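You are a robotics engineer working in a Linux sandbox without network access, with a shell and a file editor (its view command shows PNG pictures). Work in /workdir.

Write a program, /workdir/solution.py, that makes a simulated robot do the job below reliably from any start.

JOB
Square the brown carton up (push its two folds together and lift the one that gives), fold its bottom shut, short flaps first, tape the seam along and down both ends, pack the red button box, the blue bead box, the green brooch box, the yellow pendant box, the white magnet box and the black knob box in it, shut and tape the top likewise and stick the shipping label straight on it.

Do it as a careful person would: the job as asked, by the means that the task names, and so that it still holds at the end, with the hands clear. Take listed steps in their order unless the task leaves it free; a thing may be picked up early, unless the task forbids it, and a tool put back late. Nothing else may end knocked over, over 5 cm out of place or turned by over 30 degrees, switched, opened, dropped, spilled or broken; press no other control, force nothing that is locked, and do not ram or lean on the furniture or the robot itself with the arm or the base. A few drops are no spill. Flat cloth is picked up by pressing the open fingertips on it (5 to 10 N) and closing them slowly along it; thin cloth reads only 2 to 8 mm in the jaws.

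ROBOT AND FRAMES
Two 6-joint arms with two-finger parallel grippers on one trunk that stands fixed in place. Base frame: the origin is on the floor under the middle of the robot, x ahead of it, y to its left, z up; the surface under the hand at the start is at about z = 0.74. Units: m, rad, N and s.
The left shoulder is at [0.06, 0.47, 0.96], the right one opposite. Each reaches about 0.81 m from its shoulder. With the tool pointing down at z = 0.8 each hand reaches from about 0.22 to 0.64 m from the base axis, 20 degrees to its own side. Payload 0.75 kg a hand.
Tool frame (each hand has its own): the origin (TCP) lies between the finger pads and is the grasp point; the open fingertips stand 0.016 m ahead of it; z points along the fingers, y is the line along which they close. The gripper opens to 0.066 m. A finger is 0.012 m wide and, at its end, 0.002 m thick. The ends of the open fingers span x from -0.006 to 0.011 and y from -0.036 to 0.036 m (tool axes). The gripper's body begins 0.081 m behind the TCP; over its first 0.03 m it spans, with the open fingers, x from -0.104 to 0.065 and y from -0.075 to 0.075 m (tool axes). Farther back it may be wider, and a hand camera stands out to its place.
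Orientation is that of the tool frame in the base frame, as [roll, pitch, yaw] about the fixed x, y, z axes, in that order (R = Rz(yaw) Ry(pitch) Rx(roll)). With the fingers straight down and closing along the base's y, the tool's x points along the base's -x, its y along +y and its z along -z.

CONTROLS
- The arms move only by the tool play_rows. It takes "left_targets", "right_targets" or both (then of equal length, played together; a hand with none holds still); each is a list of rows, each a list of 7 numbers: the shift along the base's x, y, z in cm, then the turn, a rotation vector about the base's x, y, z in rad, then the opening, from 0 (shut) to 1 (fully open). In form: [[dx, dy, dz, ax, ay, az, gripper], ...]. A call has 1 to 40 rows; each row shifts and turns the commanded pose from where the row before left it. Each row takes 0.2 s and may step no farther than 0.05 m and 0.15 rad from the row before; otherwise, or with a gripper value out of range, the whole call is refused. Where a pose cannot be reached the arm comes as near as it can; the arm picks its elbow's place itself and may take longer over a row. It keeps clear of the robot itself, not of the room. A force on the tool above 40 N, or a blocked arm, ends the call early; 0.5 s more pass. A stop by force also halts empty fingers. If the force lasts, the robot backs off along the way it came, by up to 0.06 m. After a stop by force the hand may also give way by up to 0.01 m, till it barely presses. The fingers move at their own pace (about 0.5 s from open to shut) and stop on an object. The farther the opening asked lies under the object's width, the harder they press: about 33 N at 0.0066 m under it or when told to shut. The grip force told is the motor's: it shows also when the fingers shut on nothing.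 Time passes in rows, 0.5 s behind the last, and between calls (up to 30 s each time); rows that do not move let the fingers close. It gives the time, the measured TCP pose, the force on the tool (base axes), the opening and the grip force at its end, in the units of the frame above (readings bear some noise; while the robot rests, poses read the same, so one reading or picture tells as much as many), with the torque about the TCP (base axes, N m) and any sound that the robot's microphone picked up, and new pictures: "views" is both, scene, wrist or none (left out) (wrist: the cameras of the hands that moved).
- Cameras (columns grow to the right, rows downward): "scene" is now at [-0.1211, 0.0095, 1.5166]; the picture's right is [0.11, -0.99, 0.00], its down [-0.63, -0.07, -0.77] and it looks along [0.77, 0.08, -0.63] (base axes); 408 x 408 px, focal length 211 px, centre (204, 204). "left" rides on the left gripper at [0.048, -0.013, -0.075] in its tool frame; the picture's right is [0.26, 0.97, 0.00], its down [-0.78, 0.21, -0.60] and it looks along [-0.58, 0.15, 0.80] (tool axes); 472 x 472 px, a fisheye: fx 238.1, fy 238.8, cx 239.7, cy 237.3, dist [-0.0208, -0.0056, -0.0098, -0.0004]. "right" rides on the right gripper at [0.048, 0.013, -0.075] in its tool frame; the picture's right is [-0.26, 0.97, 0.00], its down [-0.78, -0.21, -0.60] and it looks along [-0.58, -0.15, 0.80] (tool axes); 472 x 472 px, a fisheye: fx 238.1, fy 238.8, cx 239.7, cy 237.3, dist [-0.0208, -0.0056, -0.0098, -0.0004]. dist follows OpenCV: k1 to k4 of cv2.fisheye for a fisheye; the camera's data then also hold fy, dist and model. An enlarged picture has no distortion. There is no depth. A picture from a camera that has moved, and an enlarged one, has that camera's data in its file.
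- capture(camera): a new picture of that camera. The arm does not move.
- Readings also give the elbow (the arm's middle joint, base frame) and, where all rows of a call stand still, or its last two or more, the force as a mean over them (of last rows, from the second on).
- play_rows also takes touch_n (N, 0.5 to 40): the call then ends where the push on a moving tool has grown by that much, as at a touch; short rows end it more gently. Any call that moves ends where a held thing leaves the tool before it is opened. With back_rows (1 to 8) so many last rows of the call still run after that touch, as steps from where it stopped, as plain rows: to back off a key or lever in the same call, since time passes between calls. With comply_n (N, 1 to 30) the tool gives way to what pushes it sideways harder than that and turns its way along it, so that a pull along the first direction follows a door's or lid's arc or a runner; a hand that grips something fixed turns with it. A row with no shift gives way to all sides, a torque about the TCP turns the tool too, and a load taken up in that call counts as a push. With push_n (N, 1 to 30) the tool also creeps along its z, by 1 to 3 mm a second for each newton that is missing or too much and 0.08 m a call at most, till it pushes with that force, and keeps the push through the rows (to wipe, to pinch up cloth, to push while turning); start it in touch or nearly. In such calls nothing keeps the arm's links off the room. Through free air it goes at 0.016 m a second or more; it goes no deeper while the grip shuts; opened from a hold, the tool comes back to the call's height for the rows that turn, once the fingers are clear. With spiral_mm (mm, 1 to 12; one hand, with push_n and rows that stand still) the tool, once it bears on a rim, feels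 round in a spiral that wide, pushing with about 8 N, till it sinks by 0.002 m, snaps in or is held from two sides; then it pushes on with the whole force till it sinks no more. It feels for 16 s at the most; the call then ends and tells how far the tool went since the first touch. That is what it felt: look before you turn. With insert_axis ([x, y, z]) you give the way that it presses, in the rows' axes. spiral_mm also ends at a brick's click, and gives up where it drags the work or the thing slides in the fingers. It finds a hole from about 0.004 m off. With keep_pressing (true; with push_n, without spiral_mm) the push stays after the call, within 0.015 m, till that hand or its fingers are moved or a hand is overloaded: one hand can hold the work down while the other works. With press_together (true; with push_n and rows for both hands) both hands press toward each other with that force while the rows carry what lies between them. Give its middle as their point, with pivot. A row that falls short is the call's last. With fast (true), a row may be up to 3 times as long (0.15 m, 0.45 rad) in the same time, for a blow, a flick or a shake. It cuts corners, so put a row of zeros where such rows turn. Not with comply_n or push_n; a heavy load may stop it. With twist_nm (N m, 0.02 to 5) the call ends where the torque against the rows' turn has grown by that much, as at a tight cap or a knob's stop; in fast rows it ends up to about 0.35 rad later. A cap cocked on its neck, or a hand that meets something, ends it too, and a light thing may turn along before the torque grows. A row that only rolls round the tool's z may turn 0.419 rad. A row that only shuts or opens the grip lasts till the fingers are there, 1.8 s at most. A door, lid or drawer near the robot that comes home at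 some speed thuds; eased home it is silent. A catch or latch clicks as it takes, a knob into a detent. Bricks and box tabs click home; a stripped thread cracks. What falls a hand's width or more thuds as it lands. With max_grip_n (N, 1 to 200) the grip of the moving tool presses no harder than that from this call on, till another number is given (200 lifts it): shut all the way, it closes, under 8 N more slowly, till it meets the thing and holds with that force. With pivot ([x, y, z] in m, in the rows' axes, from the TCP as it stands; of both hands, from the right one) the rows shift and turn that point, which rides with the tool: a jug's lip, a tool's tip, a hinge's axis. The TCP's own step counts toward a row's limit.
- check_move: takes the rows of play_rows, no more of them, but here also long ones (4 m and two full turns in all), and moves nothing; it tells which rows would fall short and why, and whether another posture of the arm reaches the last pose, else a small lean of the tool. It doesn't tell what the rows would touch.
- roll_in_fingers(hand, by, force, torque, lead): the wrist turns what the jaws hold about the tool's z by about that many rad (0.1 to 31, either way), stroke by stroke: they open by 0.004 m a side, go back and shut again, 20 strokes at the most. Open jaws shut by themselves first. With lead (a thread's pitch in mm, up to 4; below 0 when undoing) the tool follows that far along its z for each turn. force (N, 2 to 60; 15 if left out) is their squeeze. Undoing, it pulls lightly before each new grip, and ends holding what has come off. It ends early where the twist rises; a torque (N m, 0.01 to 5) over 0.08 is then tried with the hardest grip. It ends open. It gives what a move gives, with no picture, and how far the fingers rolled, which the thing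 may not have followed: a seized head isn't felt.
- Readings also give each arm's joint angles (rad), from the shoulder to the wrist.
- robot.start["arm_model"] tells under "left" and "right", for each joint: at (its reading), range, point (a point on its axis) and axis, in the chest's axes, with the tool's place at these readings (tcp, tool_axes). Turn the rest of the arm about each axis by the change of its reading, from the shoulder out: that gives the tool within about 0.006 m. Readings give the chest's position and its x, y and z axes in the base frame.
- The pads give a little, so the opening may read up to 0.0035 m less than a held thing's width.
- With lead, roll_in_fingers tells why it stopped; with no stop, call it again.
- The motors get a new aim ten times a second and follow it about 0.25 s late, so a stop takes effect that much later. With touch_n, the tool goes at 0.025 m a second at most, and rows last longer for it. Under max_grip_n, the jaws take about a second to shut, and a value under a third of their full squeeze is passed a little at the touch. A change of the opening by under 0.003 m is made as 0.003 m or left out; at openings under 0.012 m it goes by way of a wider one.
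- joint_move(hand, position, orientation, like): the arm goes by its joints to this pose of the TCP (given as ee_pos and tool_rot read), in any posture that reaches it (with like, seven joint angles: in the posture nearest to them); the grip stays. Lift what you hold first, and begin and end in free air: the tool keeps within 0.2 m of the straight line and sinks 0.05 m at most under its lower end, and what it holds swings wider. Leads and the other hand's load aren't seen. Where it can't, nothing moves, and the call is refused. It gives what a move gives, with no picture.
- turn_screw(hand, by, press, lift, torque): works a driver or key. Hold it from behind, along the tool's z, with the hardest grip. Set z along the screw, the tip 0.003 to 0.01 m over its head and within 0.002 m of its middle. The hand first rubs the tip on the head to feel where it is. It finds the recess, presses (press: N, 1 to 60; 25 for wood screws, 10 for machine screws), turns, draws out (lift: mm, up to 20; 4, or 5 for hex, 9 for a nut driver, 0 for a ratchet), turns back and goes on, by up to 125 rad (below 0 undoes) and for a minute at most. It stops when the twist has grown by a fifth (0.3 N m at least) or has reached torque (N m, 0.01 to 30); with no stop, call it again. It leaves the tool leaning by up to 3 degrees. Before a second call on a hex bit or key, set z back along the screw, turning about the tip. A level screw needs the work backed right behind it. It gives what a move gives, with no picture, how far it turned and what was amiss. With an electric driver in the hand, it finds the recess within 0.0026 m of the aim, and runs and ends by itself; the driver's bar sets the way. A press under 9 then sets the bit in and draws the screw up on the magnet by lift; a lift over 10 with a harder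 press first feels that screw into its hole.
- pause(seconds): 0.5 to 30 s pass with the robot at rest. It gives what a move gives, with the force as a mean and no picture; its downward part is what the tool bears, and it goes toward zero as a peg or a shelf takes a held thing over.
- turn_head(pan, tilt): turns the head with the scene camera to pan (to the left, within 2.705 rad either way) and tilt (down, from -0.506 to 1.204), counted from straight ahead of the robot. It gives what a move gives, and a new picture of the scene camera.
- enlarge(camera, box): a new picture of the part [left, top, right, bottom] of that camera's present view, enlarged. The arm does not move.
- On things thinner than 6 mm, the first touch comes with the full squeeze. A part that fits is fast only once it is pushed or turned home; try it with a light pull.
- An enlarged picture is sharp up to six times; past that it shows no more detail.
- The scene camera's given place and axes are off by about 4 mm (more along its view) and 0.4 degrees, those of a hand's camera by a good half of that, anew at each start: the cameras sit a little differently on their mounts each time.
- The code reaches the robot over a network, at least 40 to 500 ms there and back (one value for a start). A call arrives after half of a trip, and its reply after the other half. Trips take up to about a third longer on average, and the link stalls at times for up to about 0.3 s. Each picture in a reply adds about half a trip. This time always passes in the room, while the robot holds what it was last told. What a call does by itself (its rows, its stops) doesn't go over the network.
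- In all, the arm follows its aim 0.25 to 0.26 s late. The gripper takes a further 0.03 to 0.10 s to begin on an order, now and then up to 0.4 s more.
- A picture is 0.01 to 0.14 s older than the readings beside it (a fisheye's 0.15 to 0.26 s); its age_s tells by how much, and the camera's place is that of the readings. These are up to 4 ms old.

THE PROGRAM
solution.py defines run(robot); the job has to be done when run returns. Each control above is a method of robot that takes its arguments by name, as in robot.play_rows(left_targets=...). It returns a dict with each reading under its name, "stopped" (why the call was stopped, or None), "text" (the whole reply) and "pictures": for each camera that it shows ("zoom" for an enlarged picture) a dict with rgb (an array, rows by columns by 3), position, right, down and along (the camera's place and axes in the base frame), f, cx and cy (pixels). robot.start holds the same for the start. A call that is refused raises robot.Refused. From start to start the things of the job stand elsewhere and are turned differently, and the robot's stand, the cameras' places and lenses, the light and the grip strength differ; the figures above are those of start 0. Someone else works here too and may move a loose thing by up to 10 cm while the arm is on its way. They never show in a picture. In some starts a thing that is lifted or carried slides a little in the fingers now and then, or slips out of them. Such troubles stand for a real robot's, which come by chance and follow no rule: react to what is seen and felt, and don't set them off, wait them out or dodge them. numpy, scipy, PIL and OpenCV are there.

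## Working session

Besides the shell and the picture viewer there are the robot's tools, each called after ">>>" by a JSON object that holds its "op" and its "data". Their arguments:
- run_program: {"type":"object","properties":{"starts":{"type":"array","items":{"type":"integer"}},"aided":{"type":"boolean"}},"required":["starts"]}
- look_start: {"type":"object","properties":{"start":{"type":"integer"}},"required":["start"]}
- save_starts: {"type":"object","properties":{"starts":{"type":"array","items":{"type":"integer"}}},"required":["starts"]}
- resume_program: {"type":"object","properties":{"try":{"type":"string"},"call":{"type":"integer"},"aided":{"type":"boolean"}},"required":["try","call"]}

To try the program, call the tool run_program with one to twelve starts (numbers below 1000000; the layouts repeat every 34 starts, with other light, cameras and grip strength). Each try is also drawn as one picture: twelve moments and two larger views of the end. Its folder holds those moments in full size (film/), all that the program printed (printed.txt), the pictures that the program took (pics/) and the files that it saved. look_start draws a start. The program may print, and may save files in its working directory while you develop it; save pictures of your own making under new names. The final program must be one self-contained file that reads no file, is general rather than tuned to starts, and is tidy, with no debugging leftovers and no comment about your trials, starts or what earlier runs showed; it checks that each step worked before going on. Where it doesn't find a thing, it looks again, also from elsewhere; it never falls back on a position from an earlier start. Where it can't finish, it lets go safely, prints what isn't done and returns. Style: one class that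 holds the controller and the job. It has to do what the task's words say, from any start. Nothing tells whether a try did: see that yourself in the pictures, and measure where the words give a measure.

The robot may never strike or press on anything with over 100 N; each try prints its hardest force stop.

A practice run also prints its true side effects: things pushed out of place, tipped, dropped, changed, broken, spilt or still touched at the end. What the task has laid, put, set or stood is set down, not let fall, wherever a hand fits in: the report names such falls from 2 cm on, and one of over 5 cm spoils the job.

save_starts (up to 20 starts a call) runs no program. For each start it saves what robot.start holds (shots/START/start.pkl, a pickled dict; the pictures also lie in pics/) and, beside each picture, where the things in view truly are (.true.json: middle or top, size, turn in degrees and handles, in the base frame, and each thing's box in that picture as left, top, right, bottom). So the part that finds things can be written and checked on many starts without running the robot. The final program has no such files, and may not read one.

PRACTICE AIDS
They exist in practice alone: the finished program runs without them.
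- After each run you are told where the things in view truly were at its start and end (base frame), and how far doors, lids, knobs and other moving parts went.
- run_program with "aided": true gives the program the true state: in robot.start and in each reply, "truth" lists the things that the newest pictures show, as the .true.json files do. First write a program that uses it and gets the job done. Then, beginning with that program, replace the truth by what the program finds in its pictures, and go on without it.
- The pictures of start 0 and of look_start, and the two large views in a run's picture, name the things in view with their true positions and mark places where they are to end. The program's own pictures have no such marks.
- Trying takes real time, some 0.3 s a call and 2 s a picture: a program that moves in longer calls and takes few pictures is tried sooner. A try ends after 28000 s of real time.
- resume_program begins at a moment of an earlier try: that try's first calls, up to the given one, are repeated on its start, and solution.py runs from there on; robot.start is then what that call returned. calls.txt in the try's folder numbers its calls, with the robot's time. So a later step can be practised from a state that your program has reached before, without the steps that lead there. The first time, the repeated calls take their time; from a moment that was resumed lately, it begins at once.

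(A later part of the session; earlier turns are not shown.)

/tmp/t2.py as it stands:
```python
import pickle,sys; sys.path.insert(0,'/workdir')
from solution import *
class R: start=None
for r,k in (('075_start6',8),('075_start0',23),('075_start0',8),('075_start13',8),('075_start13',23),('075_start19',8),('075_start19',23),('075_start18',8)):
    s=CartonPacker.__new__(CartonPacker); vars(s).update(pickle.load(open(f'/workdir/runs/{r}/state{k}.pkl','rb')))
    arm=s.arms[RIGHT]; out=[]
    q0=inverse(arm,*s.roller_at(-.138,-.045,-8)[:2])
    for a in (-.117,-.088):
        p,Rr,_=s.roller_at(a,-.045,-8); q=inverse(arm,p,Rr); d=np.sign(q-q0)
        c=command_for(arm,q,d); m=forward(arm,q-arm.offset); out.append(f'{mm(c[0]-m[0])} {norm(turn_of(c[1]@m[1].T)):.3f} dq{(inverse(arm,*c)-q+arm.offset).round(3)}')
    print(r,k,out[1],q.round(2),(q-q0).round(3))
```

```bash
cd /workdir && cat src/d_ctl.py src/e_look.py
```

```text
# ---------------------------------------------------------------- the controller and the job

class CartonPacker:
    """Moves the arms, keeps track of the things and does the job; a step that fails raises RuntimeError."""

    def __init__(self, robot):
        self.robot, self.reading = robot, robot.start
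        self.errors = np.zeros(len(ERROR_SPREAD))
        self.drawn = {hand: SimpleNamespace(side=side, shoulder=vec(0.06, 0.47 * side, 0.96))
                      for hand, side in SIDE.items()}
        self.arms = {hand: changed(arm, offset=np.zeros(6), opening=1.0, laden=False, load=[])
                     for hand, arm in self.drawn.items()}
        for hand in SIDE:
            self.take_over(hand)
        self.heard = ''
        self.head = self.spot = self.packing_spot = self.carton = self.label = None
        self.gun = self.gun_home = self.held_gun = self.held_box = None
        self.boxes, self.packed = [], []

    # ------------------------------------------------------------ moving

    def read_joints(self, hand):
        """Joint angles as read; the pose tells them more finely than their own readings do."""
        coarse = np.array(self.reading[hand + '_joint angles'])[[0, 1, 3, 4, 5, 6]]
        axes = Rotation.from_euler('xyz', self.reading[hand + '_tool_rot']).as_matrix()
        fine = inverse(self.drawn[hand], np.array(self.reading[hand + '_ee_pos']), axes, coarse)
        return coarse if fine is None else fine

    def joints(self, hand):
        return self.read_joints(hand) + self.arms[hand].offset

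    def pose(self, hand):
        return forward(self.arms[hand], self.joints(hand))

    def width(self, hand):
        return self.reading[hand + '_grip_width']

    def short_by(self, hand):
        return norm(self.pose(hand)[0] - self.arms[hand].position)

    def inward(self, hand):
        return unit((self.arms[hand].shoulder - self.pose(hand)[0]) * vec(1, 1, 0))

    def take_over(self, hand):
        """Go on from where the hand is, as the robot does at the start and after a stop."""
        arm = self.arms[hand]
        arm.q, arm.drift = self.joints(hand), np.zeros(6)
        arm.position, arm.axes = forward(arm, arm.q)
        arm.command = command_for(arm, arm.q, arm.drift)

    def play(self, paths, touching=(), **options):
        """Run a list of (joint angles, opening) for each hand. What a hand in free air is left
        short of its goal is added to its next move; a touching hand keeps pressing instead."""
        paths = self.eased(paths)
        for first in range(0, max(map(len, paths.values())), 40):
            rows = {hand + '_targets': [self.next_row(self.arms[hand], *step) for step in path[first:first + 40]]
                    for hand, path in paths.items()}
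            self.reading = self.robot.play_rows(**rows, **options)
            self.heard += ' '.join(line for line in self.reading['text'].split('\n') if 'heard' in line)
            if self.reading['stopped']:
                for hand in paths:
                    self.take_over(hand)
                raise RuntimeError(self.reading['stopped'])
        for hand in paths:
            arm = self.arms[hand]
            arm.position, arm.axes = forward(arm, arm.q)
            if hand not in touching:
                arm.q = self.joints(hand)
                arm.command = command_for(arm, arm.q, arm.drift)

    def eased(self, paths):
        """The paths with more rows wherever a joint would jump, as it does near a straight wrist."""
        joints = {hand: np.array([self.arms[hand].q] + [q for q, _ in path]) for hand, path in paths.items()}
        parts = 1 + (np.abs(np.diff(np.hstack(list(joints.values())), axis=0)).max(1) / 0.25).astype(int)
        return {hand: [(q, path[i][1]) for i, count in enumerate(parts)
                       for q in np.linspace(*joints[hand][i:i + 2], count + 1)[1:]] for hand, path in paths.items()}

    @staticmethod
    def next_row(arm, q, opening):
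        arm.drift = np.clip(arm.drift + (q - arm.q) / 0.002, -1, 1)
        arm.q, arm.opening = q, float(np.clip(opening, 0, 1))
        position, axes = command_for(arm, q, arm.drift)
        shift, turn = position - arm.command[0], turn_of(axes @ arm.command[1].T)
        shift, turn = shift / max(1, norm(shift) / 0.0495), turn / max(1, norm(turn) / 0.148)
        arm.command = arm.command[0] + shift, turned(turn) @ arm.command[1]
        return [*map(float, 100 * shift), *map(float, turn), arm.opening]

    def move(self, left=None, right=None, step=0.025, turn=0.09, hold=0, touching=(), **options):
        """Move the hands in step along straight lines, each to one waypoint or through a list of them."""
        routes = listed(left, right)
        last = {hand: (arm.position, arm.axes, arm.opening) for hand, arm in self.arms.items()}
        paths = {hand: [(self.arms[hand].q, None)] for hand in routes}
        for i in range(max(map(len, routes.values()))):
            goals = {hand: [old if new is None else new for new, old in zip(route[min(i, len(route) - 1)], last[hand])]
                     for hand, route in routes.items()}
            legs = {hand: (goal[0] - last[hand][0], turn_of(goal[1] @ last[hand][1].T), goal[2] - last[hand][2])
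                    for hand, goal in goals.items()}
            count = max(int(max(norm(shift) / step, norm(swing) / turn)) + 1 for shift, swing, _ in legs.values())
            for (hand, (shift, swing, widening)), t in product(legs.items(), np.arange(1, count + 1) / count):
                position, axes, opening = last[hand]
                q = inverse(self.arms[hand], position + t * shift, turned(t * swing) @ axes, paths[hand][-1][0])
                if not in_range(q):
                    raise RuntimeError(f'the {hand} hand cannot reach {goals[hand][0].round(2)}')
                paths[hand].append((q, opening + t * widening))
            last = goals
        self.play({hand: path[1:] + hold * path[-1:] for hand, path in paths.items()}, touching, **options)

    def push(self, left=None, right=None, step=0.012, **options):
        self.move(left, right, step=step, touching=tuple(SIDE), **options)

    def move_both(self, pairs, **options):
        self.move(*map(list, zip(*pairs)), **options)

    def push_both(self, pairs, **options):
        self.push(*map(list, zip(*pairs)), **options)

    def arrive(self, left=None, right=None, **options):
        """Move through free air, then take up what the hands are left short."""
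        self.move(left, right, **options)
        short = {hand: (None, None, None) for hand in listed(left, right) if self.short_by(hand) > 0.002}
        if short:
            self.move(**short, hold=1)

    def grip(self, hand, opening, force=200):
        self.push(**{hand: (None, None, opening)}, hold=2 if opening else 4, max_grip_n=force)

    def withdraw(self, hand, opening, distance=0.07):
        """Let go and draw back along the fingers."""
        arm = self.arms[hand]
        self.grip(hand, opening)
        self.move(**{hand: (arm.position - distance * arm.axes[:, 2], None, None)})

    def things(self, but=None):
        """The loose things that are known to lie about; the packed boxes go with the carton."""
        packed = [placed_thing(box, self.carton.centre, self.carton.phi) for box in self.packed]
        return [thing for thing in (*packed, *self.boxes, self.label, None if self.held_gun else self.gun)
                if thing and thing is not but and thing is not self.held_box and thing.lost_at is None]

    def obstacles(self, but=None):
        return sum(map(blocks_of, self.things(but)), ROOM + (carton_blocks(self.carton) if self.carton else []))

    def room_at(self, postures, obstacles):
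        """How far the arms named are from the things and from the other arm at these joint angles."""
        bodies = {hand: arm_blocks(arm, postures.get(hand, arm.q), arm.opening, arm.load)
                  for hand, arm in self.arms.items()}
        return min(clearance(skin(bodies[hand]), obstacles + bodies[RIGHT if hand == LEFT else LEFT])
                   for hand in postures)

    def joint_line(self, stops):
        """Postures, one for each row, on straight lines between postures."""
        for a, b in zip(stops, stops[1:]):
            poses = [[forward(self.arms[hand], q) for q in np.linspace(a[hand], b[hand], 9)] for hand in a]
            count = 1 + int(8 * max(max(norm(m[0] - n[0]) / 0.04, norm(turn_of(m[1] @ n[1].T)) / 0.135)
                                    for line in poses for m, n in zip(line, line[1:])))
            for t in np.arange(1, count + 1) / count:
                yield {hand: a[hand] + t * (b[hand] - a[hand]) for hand in a}

    def clear_route(self, first, goals):
        """The most direct of a few routes from postures to waypoints that keeps clear of everything."""
        def postures(poses, lift=0.0, aside=0.0):
            return {hand: inverse(self.arms[hand], pose[0] + vec(0, aside * SIDE[hand], lift), pose[1])
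                    for hand, pose in poses.items()}

        starts = {hand: forward(self.arms[hand], q) for hand, q in first.items()}
        final, obstacles = postures(goals), self.obstacles()
        if not all(map(in_range, final.values())):
            raise RuntimeError('a hand cannot reach its place')
        wanted = 0.9 * min(0.025, self.room_at(first, obstacles), self.room_at(final, obstacles))
        detours, routes = [[]], []
        for way in ((0.05,), (0.1,), (0.05, 0.08), (0.16,), (0.12, 0.1)):
            out, back = postures(starts, *way), postures(goals, *way)
            detours += [[back], [out], [out, back]]
        for detour in detours:
            if all(in_range(q) for stop in detour for q in stop.values()):
                route = list(self.joint_line([first, *detour, final]))
                rooms = np.minimum([self.room_at(stop, obstacles) for stop in route], 0.025)
                if rooms.min() >= max(wanted, 0.012):
                    return route
                routes.append((((0.025 - rooms) ** 2).sum(), route))
        return min(routes, key=lambda entry: entry[0])[1]

    def travel(self, left=None, right=None):
        """Move the hands by their joints and round obstacles, each to a waypoint or through a list of them."""
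        routes = listed(left, right)
        stop, paths = {hand: self.arms[hand].q for hand in routes}, {hand: [] for hand in routes}
        for waypoints in zip(*routes.values()):
            for stop in self.clear_route(stop, dict(zip(routes, waypoints))):
                for hand, (_, _, opening) in zip(routes, waypoints):
                    paths[hand].append((stop[hand], self.arms[hand].opening if opening is None else opening))
        self.play(paths)

    def ease_at(self, hand, position, axes):
        """1 for a pose well away from the joints' ends, full stretch and a straight wrist; down to 0."""
        q = inverse(self.arms[hand], position, axes)
        if not in_range(q):
            return 0
        return min(1, q[4] / 0.35, (q[2] - 0.5) / 0.3, *(q - JOINT_LOW) / 0.15, *(JOINT_HIGH - q) / 0.15)

    def fitness(self, hand, waypoint, obstacles, room=0.006):
        """1 for a waypoint that the arm reaches at ease with so much room round the gripper; down to 0."""
        position, axes, opening = waypoint
        ease = self.ease_at(hand, position, axes)
        return ease and min(1, ease, clearance(skin(placed(hand_blocks(opening), position, axes)), obstacles) / room)

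    def step_aside(self, *hands):
        """Take hands to the sides of the carton, out of the way of the view on it."""
        self.wait_at({hand: (vec(0.38, 0.02 + 0.27 * SIDE[hand], 1.02), aim(-60 * SIDE[hand], 20), None) for hand in hands})

    def park(self, *hands):
        """Take hands off the table, out of the way of the view on all of it."""
        self.wait_at({hand: (vec(0.22, 0.56 * SIDE[hand], 1.03), aim(20 * SIDE[hand], 0), None) for hand in hands})

    def wait_at(self, places):
        if self.held_gun and RIGHT in places:
            places[RIGHT] = self.gun_swing()[1]
        self.travel(**places)

    # ------------------------------------------------------------ looking

    def scene_view(self, point, radius):
        """An enlarged picture of what lies within a radius of a point."""
        size = len(self.head.rgb)
        half = int(min(radius / norm(point - self.head.position) * self.head.focal[0], size / 2))
        column, row = np.clip(project(self.head, point)[0], half, size - half).astype(int).tolist()
        reply = self.robot.enlarge(camera='scene', box=[column - half, row - half, column + half, row + half])
        return true_scene_view(as_view(reply['pictures']['zoom']), self.errors)

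    def hand_view(self, hand):
        self.reading = self.robot.pause(seconds=0.5)
        view = as_view(self.robot.capture(camera=hand)['pictures'][hand])
        return true_hand_view(changed(view, hand=hand, arm=self.drawn[hand], q=self.read_joints(hand)), self.errors)

    def calibrate(self):
        self.park(LEFT, RIGHT)
        self.head = as_view(self.robot.turn_head(pan=0, tilt=0.85)['pictures']['scene'])
        hand_views = []
        for rise in (0.0, 0.015):
            tiles = [self.scene_view(vec(0.46, y, TABLE), 0.2) for y in (0.42, 0.14, -0.14, -0.42)]
            for x, left_y, right_y, z, heading, lean, roll in SURVEY_POSES:
                self.travel((vec(x, left_y, z + rise), aim(heading, lean, roll), 1),
                            (vec(x, right_y, z + rise), aim(-heading, lean, -roll), 1))
                hand_views += [self.hand_view(hand) for hand in SIDE]
            self.park(LEFT, RIGHT)
            errors, marks = find_errors(tiles, hand_views)
            if np.all((marks.reshape(-1, 2) >= 15).sum(0) >= 6):
                break
        else:
            raise RuntimeError('the cameras do not agree on the table')
        self.errors = errors
        for hand, arm in self.arms.items():
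            own = errors[ARM_ERRORS[hand]]
            arm.offset, arm.shoulder, arm.q = own[:6], arm.shoulder + own[6:9], arm.q + own[:6]
            arm.position, arm.axes = forward(arm, arm.q)
            arm.command = command_for(arm, arm.q, arm.drift)


    def scene_look(self, point, radius):
        arms = [part for hand, arm in self.arms.items()
                for part in arm_blocks(arm, self.joints(hand), self.width(hand) / FULL_OPENING, arm.load)]
        return with_edges(self.scene_view(point, radius), arms)

    def hand_look(self, hand):
        return with_edges(self.hand_view(hand), placed(hand_blocks(self.width(hand) / FULL_OPENING), *self.pose(hand)))

    def looks_for(self, thing, hand, slack, close):
        """One view after another in which to seek a thing, each with how far to search."""
        if close:
            yield (self.scene_look(thing.centre, 0.15) if thing.name == LABEL
                   else behind(self.hand_look(hand), [carton_shape(self.carton)])), 0.02
            self.park(hand)
        yield self.scene_look(thing.centre, slack + 0.08), slack
        self.park(LEFT, RIGHT)
        yield self.scene_look(thing.centre, 0.36), 0.3
        aside = SIDE[hand] * np.clip(SIDE[hand] * thing.centre[1], 0.15, 0.55)
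        self.travel(**{hand: (vec(0.4, aside, 1.0), aim(0, 10), None)})
        yield self.hand_look(hand), 0.2

    def find(self, thing, hand, slack=0.13, close=False):
        """Bring the place of a box, the gun or the label up to date; the hand may be close to it already."""
        for view, reach in self.looks_for(thing, hand, slack, close):
            found = fit_loose(view, thing, reach)
            if found:
                vars(thing).update(vars(found))
                return thing
        raise RuntimeError(f'the {thing.name} cannot be found')

    def find_fallen(self, thing, hand):
        """Seek a thing that has got away: under where that was felt, by the carton and where it lay before.

        It may have knocked the boxes on the board about, so those are looked up first."""
        places = [place * vec(1, 1, 0) + BOARD * UP for place in (thing.lost_at, self.carton.centre, thing.centre)]
        middle, slack = (places[0] + places[2]) / 2, norm(places[0] - places[2]) / 2 + 0.2
        self.park(LEFT, RIGHT)
        for box in (box for box in self.boxes if box.lost_at is None):
            vars(box).update(vars(fit_loose(self.scene_look(box.centre, 0.2), box, 0.11) or box))
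        obstacles, known = self.obstacles(), [carton_shape(self.carton), *map(loose_shape, self.things())]
        looks = [(behind(self.scene_look(middle, slack + 0.05), known), middle, slack)]
        for place, enough in zip(places, (30, 20, 8)):
            heading = heading_of(place - self.arms[hand].shoulder)
            for roll in (110, -110):
                tools = [aim(heading + aside, lean, roll) for lean, aside in product((15, 30, 45), (0, 30, -30))]
                self.travel(**{hand: max(((place - back * tool[:, 2], tool, 1) for tool, back in product(tools, (0.21, 0.28))),
                                         key=lambda waypoint: self.fitness(hand, waypoint, obstacles, 0.02))})
                looks.append((behind(self.hand_look(hand), known), place, 0.15))
            found = fit_fallen(looks, thing, obstacles)
            if found.quality > enough:
                return vars(thing).update(vars(found), lost_at=None)
        raise RuntimeError(f'the {thing.name} has slipped out and cannot be found')

    def approach(self, thing, hand, waypoint):
        """Travel to waypoint(), which goes by a thing's place, again if the thing is moved meanwhile."""
        for _ in range(4):
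            before = changed(thing)
            self.travel(**{hand: waypoint()})
            if same_place(self.find(thing, hand, close=True), before):
                if norm(self.arms[hand].position - waypoint()[0]) > 0.02:
                    self.travel(**{hand: waypoint()})
                return
        raise RuntimeError(f'the {thing.name} does not stay put')

    def find_carton(self, slack=0.02, theta_slack=0, flap_slack=0, **expected):
        """Look for the carton where and as it is expected, and farther off if that fits poorly."""
        self.carton = changed(self.carton, **expected)
        view = self.scene_look(self.carton.centre + 0.82 * UP, 0.25)
        fits = [fit_carton(view, self.carton, slack, theta_slack, flap_slack)]
        if fits[0].quality < 0.2:
            fits.append(fit_carton(view, self.carton, 0.13, theta_slack, flap_slack))
        if not self.accept_carton(fits):
            raise RuntimeError('the carton is not as expected')

    def accept_carton(self, fits):
        best = max(fits, key=lambda fit: fit.quality)
        if best.quality > 0.13:
            self.carton = best
        return self.carton is best

    def seek_carton(self, *guesses):
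        """Look all round for a carton like one of the guesses, if need be from the hands too."""
        for hand in (None, LEFT, RIGHT):
            if hand:
                self.step_aside(hand)
            view = self.hand_look(hand) if hand else self.scene_look(guesses[0].centre + 0.8 * UP, 0.3)
            fits = []
            for guess in guesses:
                loose, lying = min(guess.flaps) < 90, guess.stance == LYING
                skew = {LYING: 90, INVERTED: 30, UPRIGHT: 0}[guess.stance]
                fits.append(fit_carton(view, guess, 0.15, loose * skew, 50 * (loose and not lying)))
            if self.accept_carton(fits):
                return
        raise RuntimeError('the carton cannot be found')

    def approach_carton(self, waypoints):
        """Travel to waypoints(), which go by the carton's place, again if it is moved meanwhile."""
        for _ in range(3):
            self.travel(*waypoints())
            before = self.carton
            self.find_carton()
            if same_place(self.carton, before):
                return
        raise RuntimeError('the carton does not stay put')

    def find_held_gun(self):
        for _ in range(2):
            held = fit_held_gun(with_edges(self.hand_view(RIGHT), []), *self.pose(RIGHT))
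            if held:
                return self.note_held_gun(held)
        raise RuntimeError('the tape gun does not show in the hand')

    def survey(self):
        def sought(name, hand, *place):
            return self.find(loose(name, vec(*place)), hand, 0.21)

        self.boxes = [sought(name, LEFT, 0.44, 0.39, BOARD + BOX_HALF[2]) for name in BOXES]
        self.gun = sought(GUN, RIGHT, 0.45, -0.28, BOARD + GUN_HALF_HEIGHT)
        self.label = sought(LABEL, RIGHT, 0.45, -0.42, FEEDER)
        self.seek_carton(SimpleNamespace(stance=LYING, centre=vec(0.44, 0.02, 0), phi=90, theta=2, flaps=[0] * 4))

    def tape_is_on(self):
        """Whether the seam and the near end show the tape's colour, which has less blue than the card's."""
        path = ([(along, 0) for along in np.linspace(-0.095, 0.105, 30)]
                + [(0.109, height) for height in np.linspace(-0.004, -0.026, 8)])
        colours = colours_at(self.scene_view(self.on_top(0, 0, -0.02), 0.16), np.array(
            [[self.on_top(along, aside, height) for aside in (-0.055, 0.055, -0.006, 0, 0.006)] for along, height in path]))
        blue = colours[..., 2] / colours[..., 0]
        return (blue[:, 2:].mean(1) > 0.82 * blue[:, :2].mean(1)).sum() <= 2
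```

```bash
cd /workdir && cat src/c_vision.py; cat dev/wrap.py; cat dev/t2.py
```

```text
# ---------------------------------------------------------------- finding things
# A thing is found by laying the edges of its shape, some blocks and rings, on those of a picture.

DIRECTIONS, FAINT = 12, 0.11
# The twelve edges of a unit block: the axis each runs along and the side of the block it is on.
EDGE_AXES = np.repeat(np.eye(3), 4, 0)
EDGE_SIDES = np.array([np.roll((0, a, b), axis) for axis in range(3) for a, b in product((1, -1), repeat=2)])


def with_edges(view, in_the_way):
    """The view with a map of edge strength for each direction, blank where some blocks hide the picture."""
    clear = np.ones(view.rgb.shape[:2], np.uint8)
    for part in in_the_way:
        points = skin([part], 0.02)
        points = points[(points - view.position) @ view.axes[:, 2] > 0.01]
        if len(points):
            cv2.fillConvexPoly(clear, cv2.convexHull(project(view, points)[0].astype(np.int32)), 0)
    clear = cv2.erode(clear, np.ones((11, 11)))
    shade = np.log(view.rgb.astype(np.float32) + 25)
    shade = cv2.GaussianBlur(3 * shade - 2 * shade.mean(2, keepdims=True), (0, 0), 1.1)
    down, right = np.gradient(shade, axis=(0, 1))
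    rows, columns = np.indices((13, 13)) - 6
    edges = []
    for angle in np.arange(DIRECTIONS + 1) * 180 / DIRECTIONS:
        c, s = float(cos(angle)), float(sin(angle))
        streak = np.exp(-((c * columns + s * rows) / 4.5) ** 2 - ((c * rows - s * columns) / 0.8) ** 2)
        slope = norm(cv2.filter2D(c * down - s * right, -1, streak / streak.sum()))
        strength = slope / (slope + 0.05)
        edges.append((strength - cv2.blur(strength, (25, 25))) * clear)
    return changed(view, edges=np.array(edges), clear=clear, screens=[])


def seen_from(eye, points, blocks):
    """Which points no block hides."""
    centres, axes, halves = stacked(blocks)
    start = (eye - centres)[:, None] @ axes
    ray = (points - eye) @ axes + 1e-9
    middle, half = -start / ray, np.abs(np.maximum(halves[:, None] - 0.0007, 0) / ray)
    return ((middle - half).max(2) >= np.minimum((middle + half).min(2), 1)).all(0)


def outline(shape, view, pixels, screens=()):
    """The edges of a shape that can be seen, as the middles and the spans of pieces so many pixels long."""
    (blocks, rings), eye = shape, view.position
    centres, axes, halves = stacked(blocks)
    spacing = pixels * norm(centres.mean(0) - eye) / view.focal[0]
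    facing = (EDGE_SIDES * ((eye - centres)[:, None] @ axes) > halves[:, None]).any(2)
    middles = (centres[:, None] + (EDGE_SIDES * halves[:, None]) @ axes.transpose(0, 2, 1))[facing]
    spans = ((2 * EDGE_AXES * halves[:, None]) @ axes.transpose(0, 2, 1))[facing]
    counts = np.round(norm(spans) / spacing).astype(int)
    edge = np.repeat(np.arange(len(counts)), counts)
    spans = spans[edge] / counts[edge, None]
    middles = middles[edge] + (np.arange(len(edge)) - (np.cumsum(counts) - (counts + 1) / 2)[edge])[:, None] * spans
    for centre, own, radius in (ring for ring in rings if (eye - ring[0]) @ ring[1][:, 2] > 0):
        angles = np.linspace(0, 360, int(2 * np.pi * radius / spacing) + 9)
        corners = centre + radius * np.c_[cos(angles), sin(angles)] @ own[:, :2].T
        middles, spans = np.r_[middles, (corners[1:] + corners[:-1]) / 2], np.r_[spans, np.diff(corners, axis=0)]
    seen = seen_from(eye, middles, [*blocks, *screens])
    return middles[seen], spans[seen]


def behind(view, shapes):
    """The view with known shapes as screens, and blank along the edges that they account for."""
    clear, screens = view.clear.copy(), [part for blocks, _ in shapes for part in blocks]
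    for shape in shapes:
        pixels, inside = project(view, outline(shape, view, 2, screens)[0])
        for pixel in pixels[inside].round().astype(int).tolist():
            cv2.circle(clear, pixel, 2, 0, -1)
    return changed(view, edges=view.edges * clear, clear=clear, screens=screens)


def edge_cells(view, middles, spans):
    """Where pieces of edge lie in the view's edge maps, their spans in pixels and whether they show."""
    pixels, inside = project(view, middles)
    runs = project(view, middles + spans)[0] - pixels
    direction = np.arctan2(runs[..., 1], runs[..., 0]) / np.pi % 1 * DIRECTIONS
    return np.stack([direction, *pixels.T[::-1] * inside]), runs, inside


def match(view, shape):
    """How much speaks for a shape, and the mean edge strength on its outline; edges that coincide count once."""
    cells, runs, inside = edge_cells(view, *outline(shape, view, 10, view.screens))
    shown = inside & (view.clear[tuple(cells[1:].round().astype(int))] > 0)
    cells, runs = cells[:, shown], runs[shown] @ (1, 1j) + 1e-6
    places, lengths = cells[2] + 1j * cells[1], np.abs(runs)
    apart = (places[:, None] - places) / runs
    twins = (np.maximum(1 - np.abs(apart.real), 0) * np.maximum(1 - np.abs(apart.imag) * lengths / 6, 0)
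             * (runs[:, None] / runs * lengths / lengths[:, None]).real ** 2)
    weights = np.sqrt(lengths) / twins.sum(1)
    total = weights @ map_coordinates(view.edges, cells, order=1)
    return total - FAINT * weights.sum(), total / (weights.sum() + 10)


def likely_places(view, thing, shape_of, slack, swing, step):
    """The thing shifted and turned over a grid: its places with their scores, best first and apart."""
    middles, spans = outline(shape_of(thing), view, 15)
    reach = np.abs(middles - thing.centre)[:, :2].max()
    blur = 1 + int(step * view.focal[0] / norm(middles.mean(0) - view.position))
    edges = np.array([cv2.dilate(layer, np.ones((blur | 1,) * 2)) for layer in view.edges])
    line = np.arange(-int(slack / step), int(slack / step) + 1) * step
    shifts = np.array([(x, y, 0) for x, y in product(line, line)])
    turns = np.linspace(-swing, swing, 2 * int(np.radians(swing) * reach / step) + 1) if swing else [0]
    scores = []
    for turn in turns:
        points = (middles - thing.centre) @ rot_z(turn).T + thing.centre
        direction = edge_cells(view, points, spans @ rot_z(turn).T)[0][0].round().astype(int)
        pixels, inside = project(view, points + shifts[:, None])
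        columns, rows = (pixels.T * inside.T + 0.5).astype(int)
        scores.append((edges[direction, rows.T, columns.T] * inside).mean(1))
    turns, scores = np.array(turns)[np.argmax(scores, 0)], np.max(scores, 0)
    while scores.max() > -1:
        best = scores.argmax()
        yield scores[best], changed(thing, centre=thing.centre + shifts[best], phi=thing.phi + turns[best])
        scores[norm(shifts - shifts[best]) < 0.02] = -1


def climb(score, values, steps):
    """Change one value at a time, in ever smaller steps, as long as the score grows."""
    best = score(values)
    for scale in (1, 1, 0.5, 0.25):
        for change in np.diag(scale * steps)[steps > 0]:
            for sign in (1, -1):
                before = best
                for _ in range(4):
                    trial = score(values + sign * change)
                    if trial <= best:
                        break
                    best, values = trial, values + sign * change
                if best > before:
                    break
    return values


def colours_at(view, points):
    pixels = project(view, points)[0].astype(np.float32).reshape(1, -1, 2)
    return cv2.remap(view.rgb, pixels, None, cv2.INTER_LINEAR).reshape(points.shape) + 1.0


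def box_name(view, box):
    """Which box it is by the colour of its lid; None if it has no bright sticker."""
    top = box.centre + BOX_HALF[2] * UP
    spokes = np.array([level_axes(box.phi + angle)[0] for angle in range(45, 405, 15)])
    lid = np.median([colours_at(view, top + radius * spokes[::6]) for radius in (0.027, 0.029, 0.031)], (0, 1))
    white = np.percentile(colours_at(view, top + 0.018 * spokes), 70, 0)
    if white.min() < min(1.3 * np.median(view.rgb.min(2)), 200):
        return None
    misses = lid / white - list(BOXES.values())
    return list(BOXES)[norm(misses - 0.8 * misses.mean(1, keepdims=True)).argmin()]


def gun_shape(origin, axes):
    """The handle, and the rims of the roll, its hub and its cap."""
    return (placed([block((-0.148, -0.027, -0.014), (-0.023, -0.007, 0.014))], origin, axes),
            [(origin + axes @ (GUN_ROLL + height * UP), np.sign(height) * axes, radius)
             for height, radius in ((0.024, 0.055), (0.024, 0.037), (0.03, 0.0145), (-0.024, 0.055), (-0.024, 0.037))])


def loose_shape(thing):
    centre, axes = thing.centre, axes_of(thing)
    if thing.name == GUN:
        return gun_shape(centre, axes)
    if thing.name == LABEL:
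        return [(centre, axes, LABEL_HALF)], []
    lid, tray = block((-0.026, -0.026, 0.003), BOX_HALF), block((-0.025, -0.025, -0.017), (0.025, 0.025, 0.008))
    return placed([lid, tray], centre, axes), [(centre + BOX_HALF[2] * axes[:, 2], axes, 0.0225)]


def good_fits(view, guesses, shape_of, slack, swing, step):
    """The thing where it fits best near each of the guesses, with the `quality` of that fit; best first."""
    def polished(thing):
        def moved(change):
            return changed(thing, centre=thing.centre + step / 2 * vec(*change[:2], 0), phi=thing.phi + 3 * change[2])

        fit = moved(minimize(lambda change: -match(view, shape_of(moved(change)))[0], np.zeros(3), method='Nelder-Mead',
                             options={'initial_simplex': np.eye(4, 3) - 0.25, 'xatol': 0.1, 'fatol': 0.1}).x)
        return changed(fit, quality=match(view, shape_of(fit))[1])

    fits = [polished(next(likely_places(view, guess, shape_of, slack, swing, step))[1]) for guess in guesses]
    return sorted((fit for fit in fits if fit.quality > {GUN: 0.16, LABEL: 0.27}.get(fit.name, 0.13)),
                  key=lambda fit: -fit.quality)


def fit_loose(view, thing, slack):
    """A box, the gun or the label within so much of where it is expected, or None."""
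    if slack < 0.03:
        return next(iter(good_fits(view, [thing], loose_shape, slack, 15, 0.002)), None)
    places = islice(likely_places(view, thing, loose_shape, slack, 45, 0.005), 12 if thing.name in BOXES else 4)
    fits = good_fits(view, [place for _, place in places], loose_shape, 0.009, 15, 0.002)
    return next((fit for fit in fits if fit.name not in BOXES or box_name(view, fit) == fit.name), None)


def ways_to_lie(thing):
    """The thing on each side that it can rest on, turned by quarters where that changes its look."""
    rests = [np.eye(3), rot_x(180)]
    if thing.name == GUN:
        ways = product(rests + [rot_y(-21) @ rot_x(-90), rot_y(-7) @ rot_x(90)], range(0, 360, 90))
    else:
        ways = [*product(rests, [0]), *product([rot_x(90)], range(0, 360, 90))]
    return [resting(changed(thing, rest=rest, phi=phi), (TABLE + BOARD) / 2) for rest, phi in ways]


def fit_fallen(looks, thing, obstacles):
    """The likeliest way for a box or the gun to lie among some blocks, with the `quality` of that fit.

    Each look is a view with the place around which, and how far, to search it; all must agree."""
    def evidence(guess):
        buried = np.mean(distances(guess.centre + core @ axes_of(guess).T, obstacles) < 0.002)
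        astray = max(0, min(norm(guess.centre - place) for _, place, _ in looks) - 0.15)
        return sum(match(view, loose_shape(guess))[0] for view, _, _ in looks) - 100 * (buried + astray)

    def at_best_height(guess, eye):
        ray = (eye - guess.centre) / (eye - guess.centre)[2]
        return max((changed(guess, centre=guess.centre + rise * ray) for rise in np.arange(-0.006, 0.045, 0.009)), key=evidence)

    def polished(guess):
        def moved(change):
            return changed(guess, centre=guess.centre + change[:3], phi=guess.phi + change[3],
                           rest=rot_x(change[4]) @ rot_y(change[5]) @ guess.rest)

        steps = np.repeat((0.004, 4 if thing.name == GUN else 9), 3)
        return moved(climb(lambda change: evidence(moved(change)), np.zeros(6), steps))

    core = skin([(centre, axes, half - 0.009) for centre, axes, half in blocks_of(loose(thing.name, 0 * UP))], 0.012)
    guesses = [at_best_height(guess, view.position)
               for view, place, slack in looks for way in ways_to_lie(changed(thing, centre=place))
               for _, guess in islice(likely_places(view, way, loose_shape, slack, 45, 0.008 if thing.name == GUN else 0.005),
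                                      2 if thing.name == GUN else 7)]
    best = polished(max(map(polished, sorted(guesses, key=evidence)[-10:]), key=evidence))
    return changed(best, quality=evidence(best))


def fit_held_gun(view, position, tool):
    """The gun's origin and axes in the frame of the hand, or None.

    The gun can slide and tilt between the jaws; its weight may also twist it a little for the time being."""
    def frame(gun, twist):
        axes = rot_z(gun.phi) @ jaws
        return gun.centre - axes @ (vec(0.013, 0, 0.024) + rot_z(twist) @ GUN_GRIP - GUN_GRIP), axes @ rot_z(twist)

    jaws = rot_x(90)
    view = changed(view, position=(view.position - position) @ tool @ jaws, axes=(tool @ jaws).T @ view.axes)
    guesses = [SimpleNamespace(name=GUN, centre=rot_z(tilt) @ vec(0.053, -0.033, 0.017), phi=tilt, twist=twist)
               for tilt, twist in product((22, 34, 46), (0, -3))]
    for fit in good_fits(view, guesses, lambda gun: gun_shape(*frame(gun, gun.twist)), 0.018, 6, 0.002):
        origin, axes = frame(fit, 0)
        return SimpleNamespace(origin=jaws @ origin, axes=jaws @ axes)
    return None


def carton_shape(carton):
    return carton_blocks(carton), []


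def fit_carton(view, expected, slack, theta_slack, flap_slack):
    """The carton whose place, squareness and flaps fit best within so much of those expected."""
    def carton(values):
        return changed(expected, centre=vec(*values[:2], 0), phi=values[2], theta=values[3], flaps=list(values[4:]))

    def score(values):
        if (np.abs(values[3:] - (expected.theta, *expected.flaps)) > (theta_slack, *[flap_slack] * 4)).any() or values[3] < 1.9:
            return -np.inf
        return match(view, carton_shape(carton(values)))[0] - 0.03 * np.abs(values[4:] - expected.flaps).sum()

    thetas = [expected.theta] + [theta for theta in range(2, 110, 7) if 5 < abs(theta - expected.theta) < theta_slack]
    step = np.clip(slack / 6, 0.004, 0.008)
    places = sorted((place for theta in thetas for place in islice(likely_places(
        view, changed(expected, theta=theta), carton_shape, slack, min(45, 400 * slack), step), 2)), key=lambda place: -place[0])
    fits = []
    for rough, place in places[:3]:
        if rough > 0.85 * places[0][0] or not fits:
            values = vec(*place.centre[:2], place.phi, place.theta, *place.flaps)
            values = climb(score, values, vec(0.003, 0.003, 1.5, 2 * (theta_slack > 0), 0, 0, 0, 0))
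            if flap_slack:
                for flap, angle in enumerate(expected.flaps):
                    angles = np.arange(angle - flap_slack, min(angle + flap_slack, 92), 3)
                    values = max((values + (a - angle) * np.eye(8)[4 + flap] for a in angles), key=score)
                values = climb(score, values, vec(0.002, 0.002, 1, 2 * (theta_slack > 0), 3, 3, 3, 3))
            fits.append(values)
    found = carton(max(fits, key=score))
    return changed(found, quality=match(view, carton_shape(found))[1])


# ================================================================ dev wrapper
import os, pickle, sys, time, faulthandler, traceback
np.set_printoptions(precision=3, suppress=True, linewidth=160)
MOCK = os.getcwd().startswith('/tmp/mock')
def mm(a): return np.round(np.asarray(a) * 1000).astype(int)
def caller():
    f = sys._getframe(2); skip = ('play', 'move', 'push', 'move_both', 'push_both', 'arrive', 'travel', 'grip', 'withdraw', 'roll', '<lambda>', 'approach_carton', 'approach', 'find_carton', 'note', 'log_carton', 'seek_carton', 'wait_at', 'find', 'looks_for')
    first = f.f_code.co_name
    while f.f_code.co_name in skip: first = f.f_code.co_name; f = f.f_back
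    return f'{f.f_code.co_name}:{f.f_lineno}/{first}'


_adjust = adjust_errors
def adjust_errors(tiles, views, errors, reach, tol):
    e, m = _adjust(tiles, views, errors, reach, tol)
    if reach < 10:
        pickle.dump((tiles, views, e), open('cal.pkl', 'wb')); print('t0 MARKS', m[::2], m[1::2], file=open('marks.txt', 'a'))
        if FORCE_CAL: m = m + 99
    return e, m


class Dev(CartonPacker):
    def __init__(s, robot):
        s.count = 0; s.T = {}; s.data = []; s.ims = []; s.log = open('log.txt', 'w'); s.stance = LYING
        class Spy:
            Refused = robot.Refused; start = robot.start
            def __getattr__(_, n):
                def call(**k):
                    r = getattr(robot, n)(**k); s.count += 1
                    for t in r.get('truth') or []:
                        if r.get('pictures'): s.T[t['name'].replace('brown carton ', '')] = {**t, 't': s.reading['time_s'], 'n': s.count}
                    return r
                return call
        super().__init__(Spy())

    def say(s, *a, loud=False):
        line = f"t{s.reading['time_s']:.0f} " + ' '.join(map(str, a)); print(line, file=s.log, flush=True)
        if loud: print(line)

    def play(s, paths, touching=(), **k):
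        goal = {h: forward(s.arms[h], p[-1][0]) for h, p in paths.items()}
        try: super().play(paths, touching, **k)
        finally:
            r = s.reading; o = [caller()]
            for h in paths:
                p, R = s.pose(h); o.append(f"{h[0]}{mm(p)} e{mm(p - goal[h][0])} F{np.round(r[h + '_ft_force']).astype(int)}" + (f" w{s.width(h) * 1000:.1f}" if s.arms[h].opening < .99 else ''))
            if s.held_gun and RIGHT in paths and s.carton.stance != LYING: o.append(f'roller{mm(s.roller_place())} q5 {s.joints(RIGHT)[4]:.2f}')
            o += [l[:70] for l in r['text'].split('\n') if 'heard' in l]
            s.say(*o)
            if r['stopped']: s.say('STOP', o[0], r['stopped'][:150], loud=True)

    def roller_place(self):
        """Where the roller is: along the seam, beside it and over the carton's top."""
        position, tool = self.pose(RIGHT)
        roller = position + tool @ (self.held_gun.origin + self.held_gun.axes @ GUN_ROLLER)
        return (roller - self.on_top(0, 0, 0)) @ np.c_[(*level_axes(self.carton.phi), UP)]

    def true_carton(s, c):
        T = {n: t for n, t in s.T.items() if 'wall' in n or 'flap' in n or n == 'brown carton'}
        if MOCK or not T: return c
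        last = max(t['n'] for t in T.values()); now = {n: t for n, t in T.items() if t['n'] == last}
        wall = max((t for n, t in T.items() if 'wall' in n), key=lambda x: x['n'])
        theta = 180 - wall['now'] if 'back' in wall['name'] else wall['now']; b = wall['axis'][2]
        stance = LYING if abs(b) < .5 else INVERTED if b > 0 else UPRIGHT
        if wall['n'] != last: stance = c.stance
        sides = ('back', 'left', 'front', 'right') if stance == UPRIGHT else ('front', 'left', 'back', 'right')
        names = ['brown carton' if n == 'front' else n + ' wall' for n in sides] + [f'{n} {e} flap' for e in (('top', 'bottom') if stance == UPRIGHT else ('bottom', 'top')) for n in sides]
        m = SimpleNamespace(stance=stance, centre=np.zeros(3), phi=0, theta=180 - theta if stance == UPRIGHT else theta, flaps=[now[n]['now'] if n in now else f for n, f in zip(names[4:8], c.flaps)], seen=[n in now for n in names[4:8]])
        A, B = [], []
        for n, (ce, ax, h) in zip(names, carton_blocks(m)):
            if n in now:
                if 'flap' in n: A.append(ce - h[1] * ax[:, 1]); B.append(now[n]['pivot'])
                if 'flap' not in n or n in names[4:8] or stance == LYING: A.append(ce); B.append(now[n]['centre'])
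        A, B = np.array(A), np.array(B)
        if len(A) < 3: return changed(c, tilt=-1, age=99)
        za, zb = A[:, 0] + 1j * A[:, 1], B[:, 0] + 1j * B[:, 1]
        phi = np.degrees(np.angle(np.vdot(za - za.mean(), zb - zb.mean()))); d = B - A @ rot_z(phi).T; centre = d.mean(0) * vec(1, 1, 0)
        return changed(m, centre=centre, phi=c.phi + wrap(phi - c.phi), tilt=mm(np.abs(d - centre).max(0)), age=s.reading['time_s'] - max(t['t'] for t in T.values()))

    def true_thing(s, name, period):
        t = s.T[name]; return SimpleNamespace(centre=np.array(t['centre']), phi=wrap(t['yaw'] + (90 if 'label' in name else 0), period), tilt=t['tilt'])

    def true_held(s):
        t = s.T['red tape gun']; p, R = s.pose(RIGHT); a = (np.array(t['centre']) - p) @ R; d = a - (np.array(t['handles'][0]) - p) @ R
        beta = np.degrees(np.arctan2(d[2], d[0])); return SimpleNamespace(origin=a, axes=rot_y(-beta) @ np.diag([1., -1, -1]), beta=beta, twist=np.degrees(np.arcsin(d[1] / norm(d))) + 10.25)

    def note(s, kind, views, prior, truth, **more):
        if MOCK: return
        body = {h: arm_blocks(a, s.joints(h), s.width(h) / .066, a.load) for h, a in s.arms.items()}
        s.data.append(dict(kind=kind, tag=caller(), t=s.reading['time_s'], prior=prior, truth=truth, body=body, poses={h: s.pose(h) for h in SIDE}, boxes=[changed(b) for b in s.things()], carton=s.carton,
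                           views=[changed(v, rgb=cv2.imencode('.jpg', v.rgb, [cv2.IMWRITE_JPEG_QUALITY, 98, cv2.IMWRITE_JPEG_SAMPLING_FACTOR, cv2.IMWRITE_JPEG_SAMPLING_FACTOR_444])[1]) for v in views], **more))

    @staticmethod
    def show(c): return f"{c.stance[:3]} {mm(c.centre[:2])} phi{c.phi:.0f} th{c.theta:.0f} f{np.round(c.flaps).astype(int)}" + (f' tilt{c.tilt} age{c.age:.0f}' if hasattr(c, 'tilt') else '')

    def state(s): return {k: v for k, v in vars(s).items() if k not in ('robot', 'reading', 'data', 'ims', 'log', 'last')}


class Own(Dev):
    """own perception; the truth, if any, is only logged"""
    def scene_view(s, *a): s.last = super().scene_view(*a); return s.last
    def hand_view(s, *a): s.last = super().hand_view(*a); return s.last
    def log_carton(s, prior, slack):
        t = s.true_carton(s.carton); c = s.carton; s.note('carton', [s.last], prior, t, slack=slack, found=c)
        s.say('  LOOK', caller(), s.show(c), f"q{getattr(c, 'quality', 0):.2f} off", mm(c.centre - prior.centre)[:2],
              *([f'err{mm(c.centre - t.centre)[:2]} {c.phi - t.phi:.0f} {c.theta - t.theta:.0f} {t.stance[:3]} tf{np.round(t.flaps).astype(int)} tilt{t.tilt}'] if hasattr(t, 'seen') else []))
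    def find_carton(s, slack=0.02, theta_slack=0, flap_slack=0, **expected):
        prior = changed(s.carton, **expected)
        try: super().find_carton(slack, theta_slack, flap_slack, **expected)
        finally: s.log_carton(prior, (slack, theta_slack, flap_slack))
    def seek_carton(s, *g):
        try: super().seek_carton(*g)
        finally: s.carton and s.log_carton(g[0], (.15, 90, 50))
    def looks_for(s, thing, *a):
        for k, (v, r) in enumerate(super().looks_for(thing, *a)):
            n = 'red tape gun' if thing.name == GUN else thing.name
            s.note(thing.name, [s.last], changed(thing), s.true_thing(n, 360) if n in s.T else None, slack=r)
            if k: s.say('AGAIN', thing.name, k, loud=True)
            yield v, r
    def find(s, thing, *a, **k):
        p = changed(thing); super().find(thing, *a, **k); t = s.data[-1]['truth']
        s.say('  LOOK', thing.name, mm(thing.centre), f'{thing.phi:.0f} q{thing.quality:.2f}', *(['off', mm(thing.centre - p.centre)] if k else []), *(['err', mm(thing.centre - t.centre)] if t else [])); return thing
    def find_fallen(s, thing, hand):
        global fit_fallen
        real = fit_fallen
        def spy(looks, th, others):
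            t0 = time.process_time(); f = real(looks, th, others); n = 'red tape gun' if th.name == GUN else th.name
            t = s.T.get(n); t = t if t and s.count - t['n'] < 9 else None
            s.note('fallen', [changed(v, edges=None) for v, _, _ in looks], changed(th), t, where=[l[1:] for l in looks], others=others, found=f)
            s.say('FALLEN', th.name[:8], *([mm(f.centre), f'phi{f.phi:.0f} up{axes_of(f)[2].round(1)} q{f.quality:.0f}'] if f else ['none']), *(['true', mm(t['centre']), t['tilt']] if t else []), f'cpu{time.process_time() - t0:.0f}')
            return f
        fit_fallen = spy
        try: super().find_fallen(thing, hand)
        finally: fit_fallen = real
    def plan_regrip(s):
        p = super().plan_regrip()
        s.say('  PLAN', *([mm(p[0][0]), p[0][1][:, 2].round(2), '->', p[1][1][:, 2].round(2), round(p[2].phi), p[2].rest[2].round(1)] if p else ['none'])); return p
    def find_held_gun(s):
        was = s.held_gun
        try: super().find_held_gun()
        finally: s.note('held', [s.last], was, None)
        h = s.held_gun; s.say('  HELD', mm(h.origin), f'beta {np.degrees(np.arcsin(h.axes[2, 0])):.1f}')
    def tape_is_on(s):
        ok = super().tape_is_on(); s.note('tape', [s.last], s.carton, s.carton); s.say('  TAPE', ok); return ok
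    def label_on_top(s):
        try: t = super().label_on_top()
        finally: s.note('stuck', [s.last], s.carton, None)
        s.say('LABEL', mm((t.centre - s.on_top(0, 0, 0)) @ np.c_[level_axes(s.carton.phi)]), round(wrap(t.phi - s.carton.phi, 180), 1)); return t
    def free_hands(s):
        e = sys.exc_info()[1]; s.say('RETRY', str(e)[:90], [f'{f.name}:{f.lineno}' for f in traceback.extract_tb(e.__traceback__)][1:3], loud=True)
        if s.carton: s.note('fail', [s.scene_view(s.carton.centre + .85 * UP, .3)], None, None)
        if TRIES > 1: super().free_hands()


def run(robot):
    faulthandler.dump_traceback_later(LIMIT, exit=True, file=open('hang.txt', 'w'))
    s = globals()[CLASS](robot); t0 = time.time(); k = 0
    if RESUME: vars(s).update(pickle.load(open(f'/workdir/runs/{RESUME}/state{FIRST}.pkl', 'rb')))
    for t in s.T.values(): t.setdefault('n', -1)
    try:
        for k, action in list(enumerate(a for _, actions in s.steps() for a in actions))[FIRST:LAST]:
            pickle.dump(s.state(), open(f'state{k}.pkl', 'wb')); s.say('==', k, action.__name__, f'real {time.time() - t0:.0f}')
            s.attempt(action, tries=TRIES)
        pickle.dump(s.state(), open(f'state{k + 1}.pkl', 'wb')); s.say('END', s.show(s.true_carton(s.carton)), f'real {time.time() - t0:.0f}', loud=True)
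    except Exception as e:
        s.say('FAILED', k, repr(e)[:200], [f'{f.name}:{f.lineno}' for f in traceback.extract_tb(e.__traceback__)][2:6], s.carton and s.show(s.true_carton(s.carton)), loud=True)
        if MOCK: print('FAILED', k, repr(e)[:200], [f'{f.name}:{f.lineno}' for f in traceback.extract_tb(e.__traceback__)][2:], file=sys.stderr)
    finally:
        faulthandler.cancel_dump_traceback_later(); pickle.dump(s.data, open('data.pkl', 'wb'))


FORCE_CAL = False
LIMIT, CLASS, RESUME, FIRST, LAST, TRIES = 3600, 'Own', None, 0, 99, 4
import re,glob
for f in sorted(glob.glob('/workdir/runs/08[4-9]*/log.txt')+glob.glob('/workdir/runs/09*/log.txt')):
    L=[re.sub(r'\[ +','[',re.sub(r' +',' ',l.rstrip())) for l in open(f)]
    cur=None
    for l in L:
        if re.search(r'^t\d+ lay_tape:\d+/approach_carton',l):
            if cur: print(' '.join(cur))
            cur=[f.split('/')[3].replace('_start','_')]
        elif cur is not None and re.search(r'^t\d+ lay_tape:\d+/roll',l):
            r=re.search(r'roller\[(-?\d+) (-?\d+) (-?\d+)\]',l); h=l.split('heard:')[1] if 'heard' in l else ''
            cur.append(f"({r[1]},{r[3]})"+''.join(w.strip()[0] for w in h.split(',') if w.strip()) if r else '?')
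        elif cur is not None and ('TAPE' in l or 'RETRY' in l):
            print(' '.join(cur), l.split(' ',1)[1][:20]); cur=None
```

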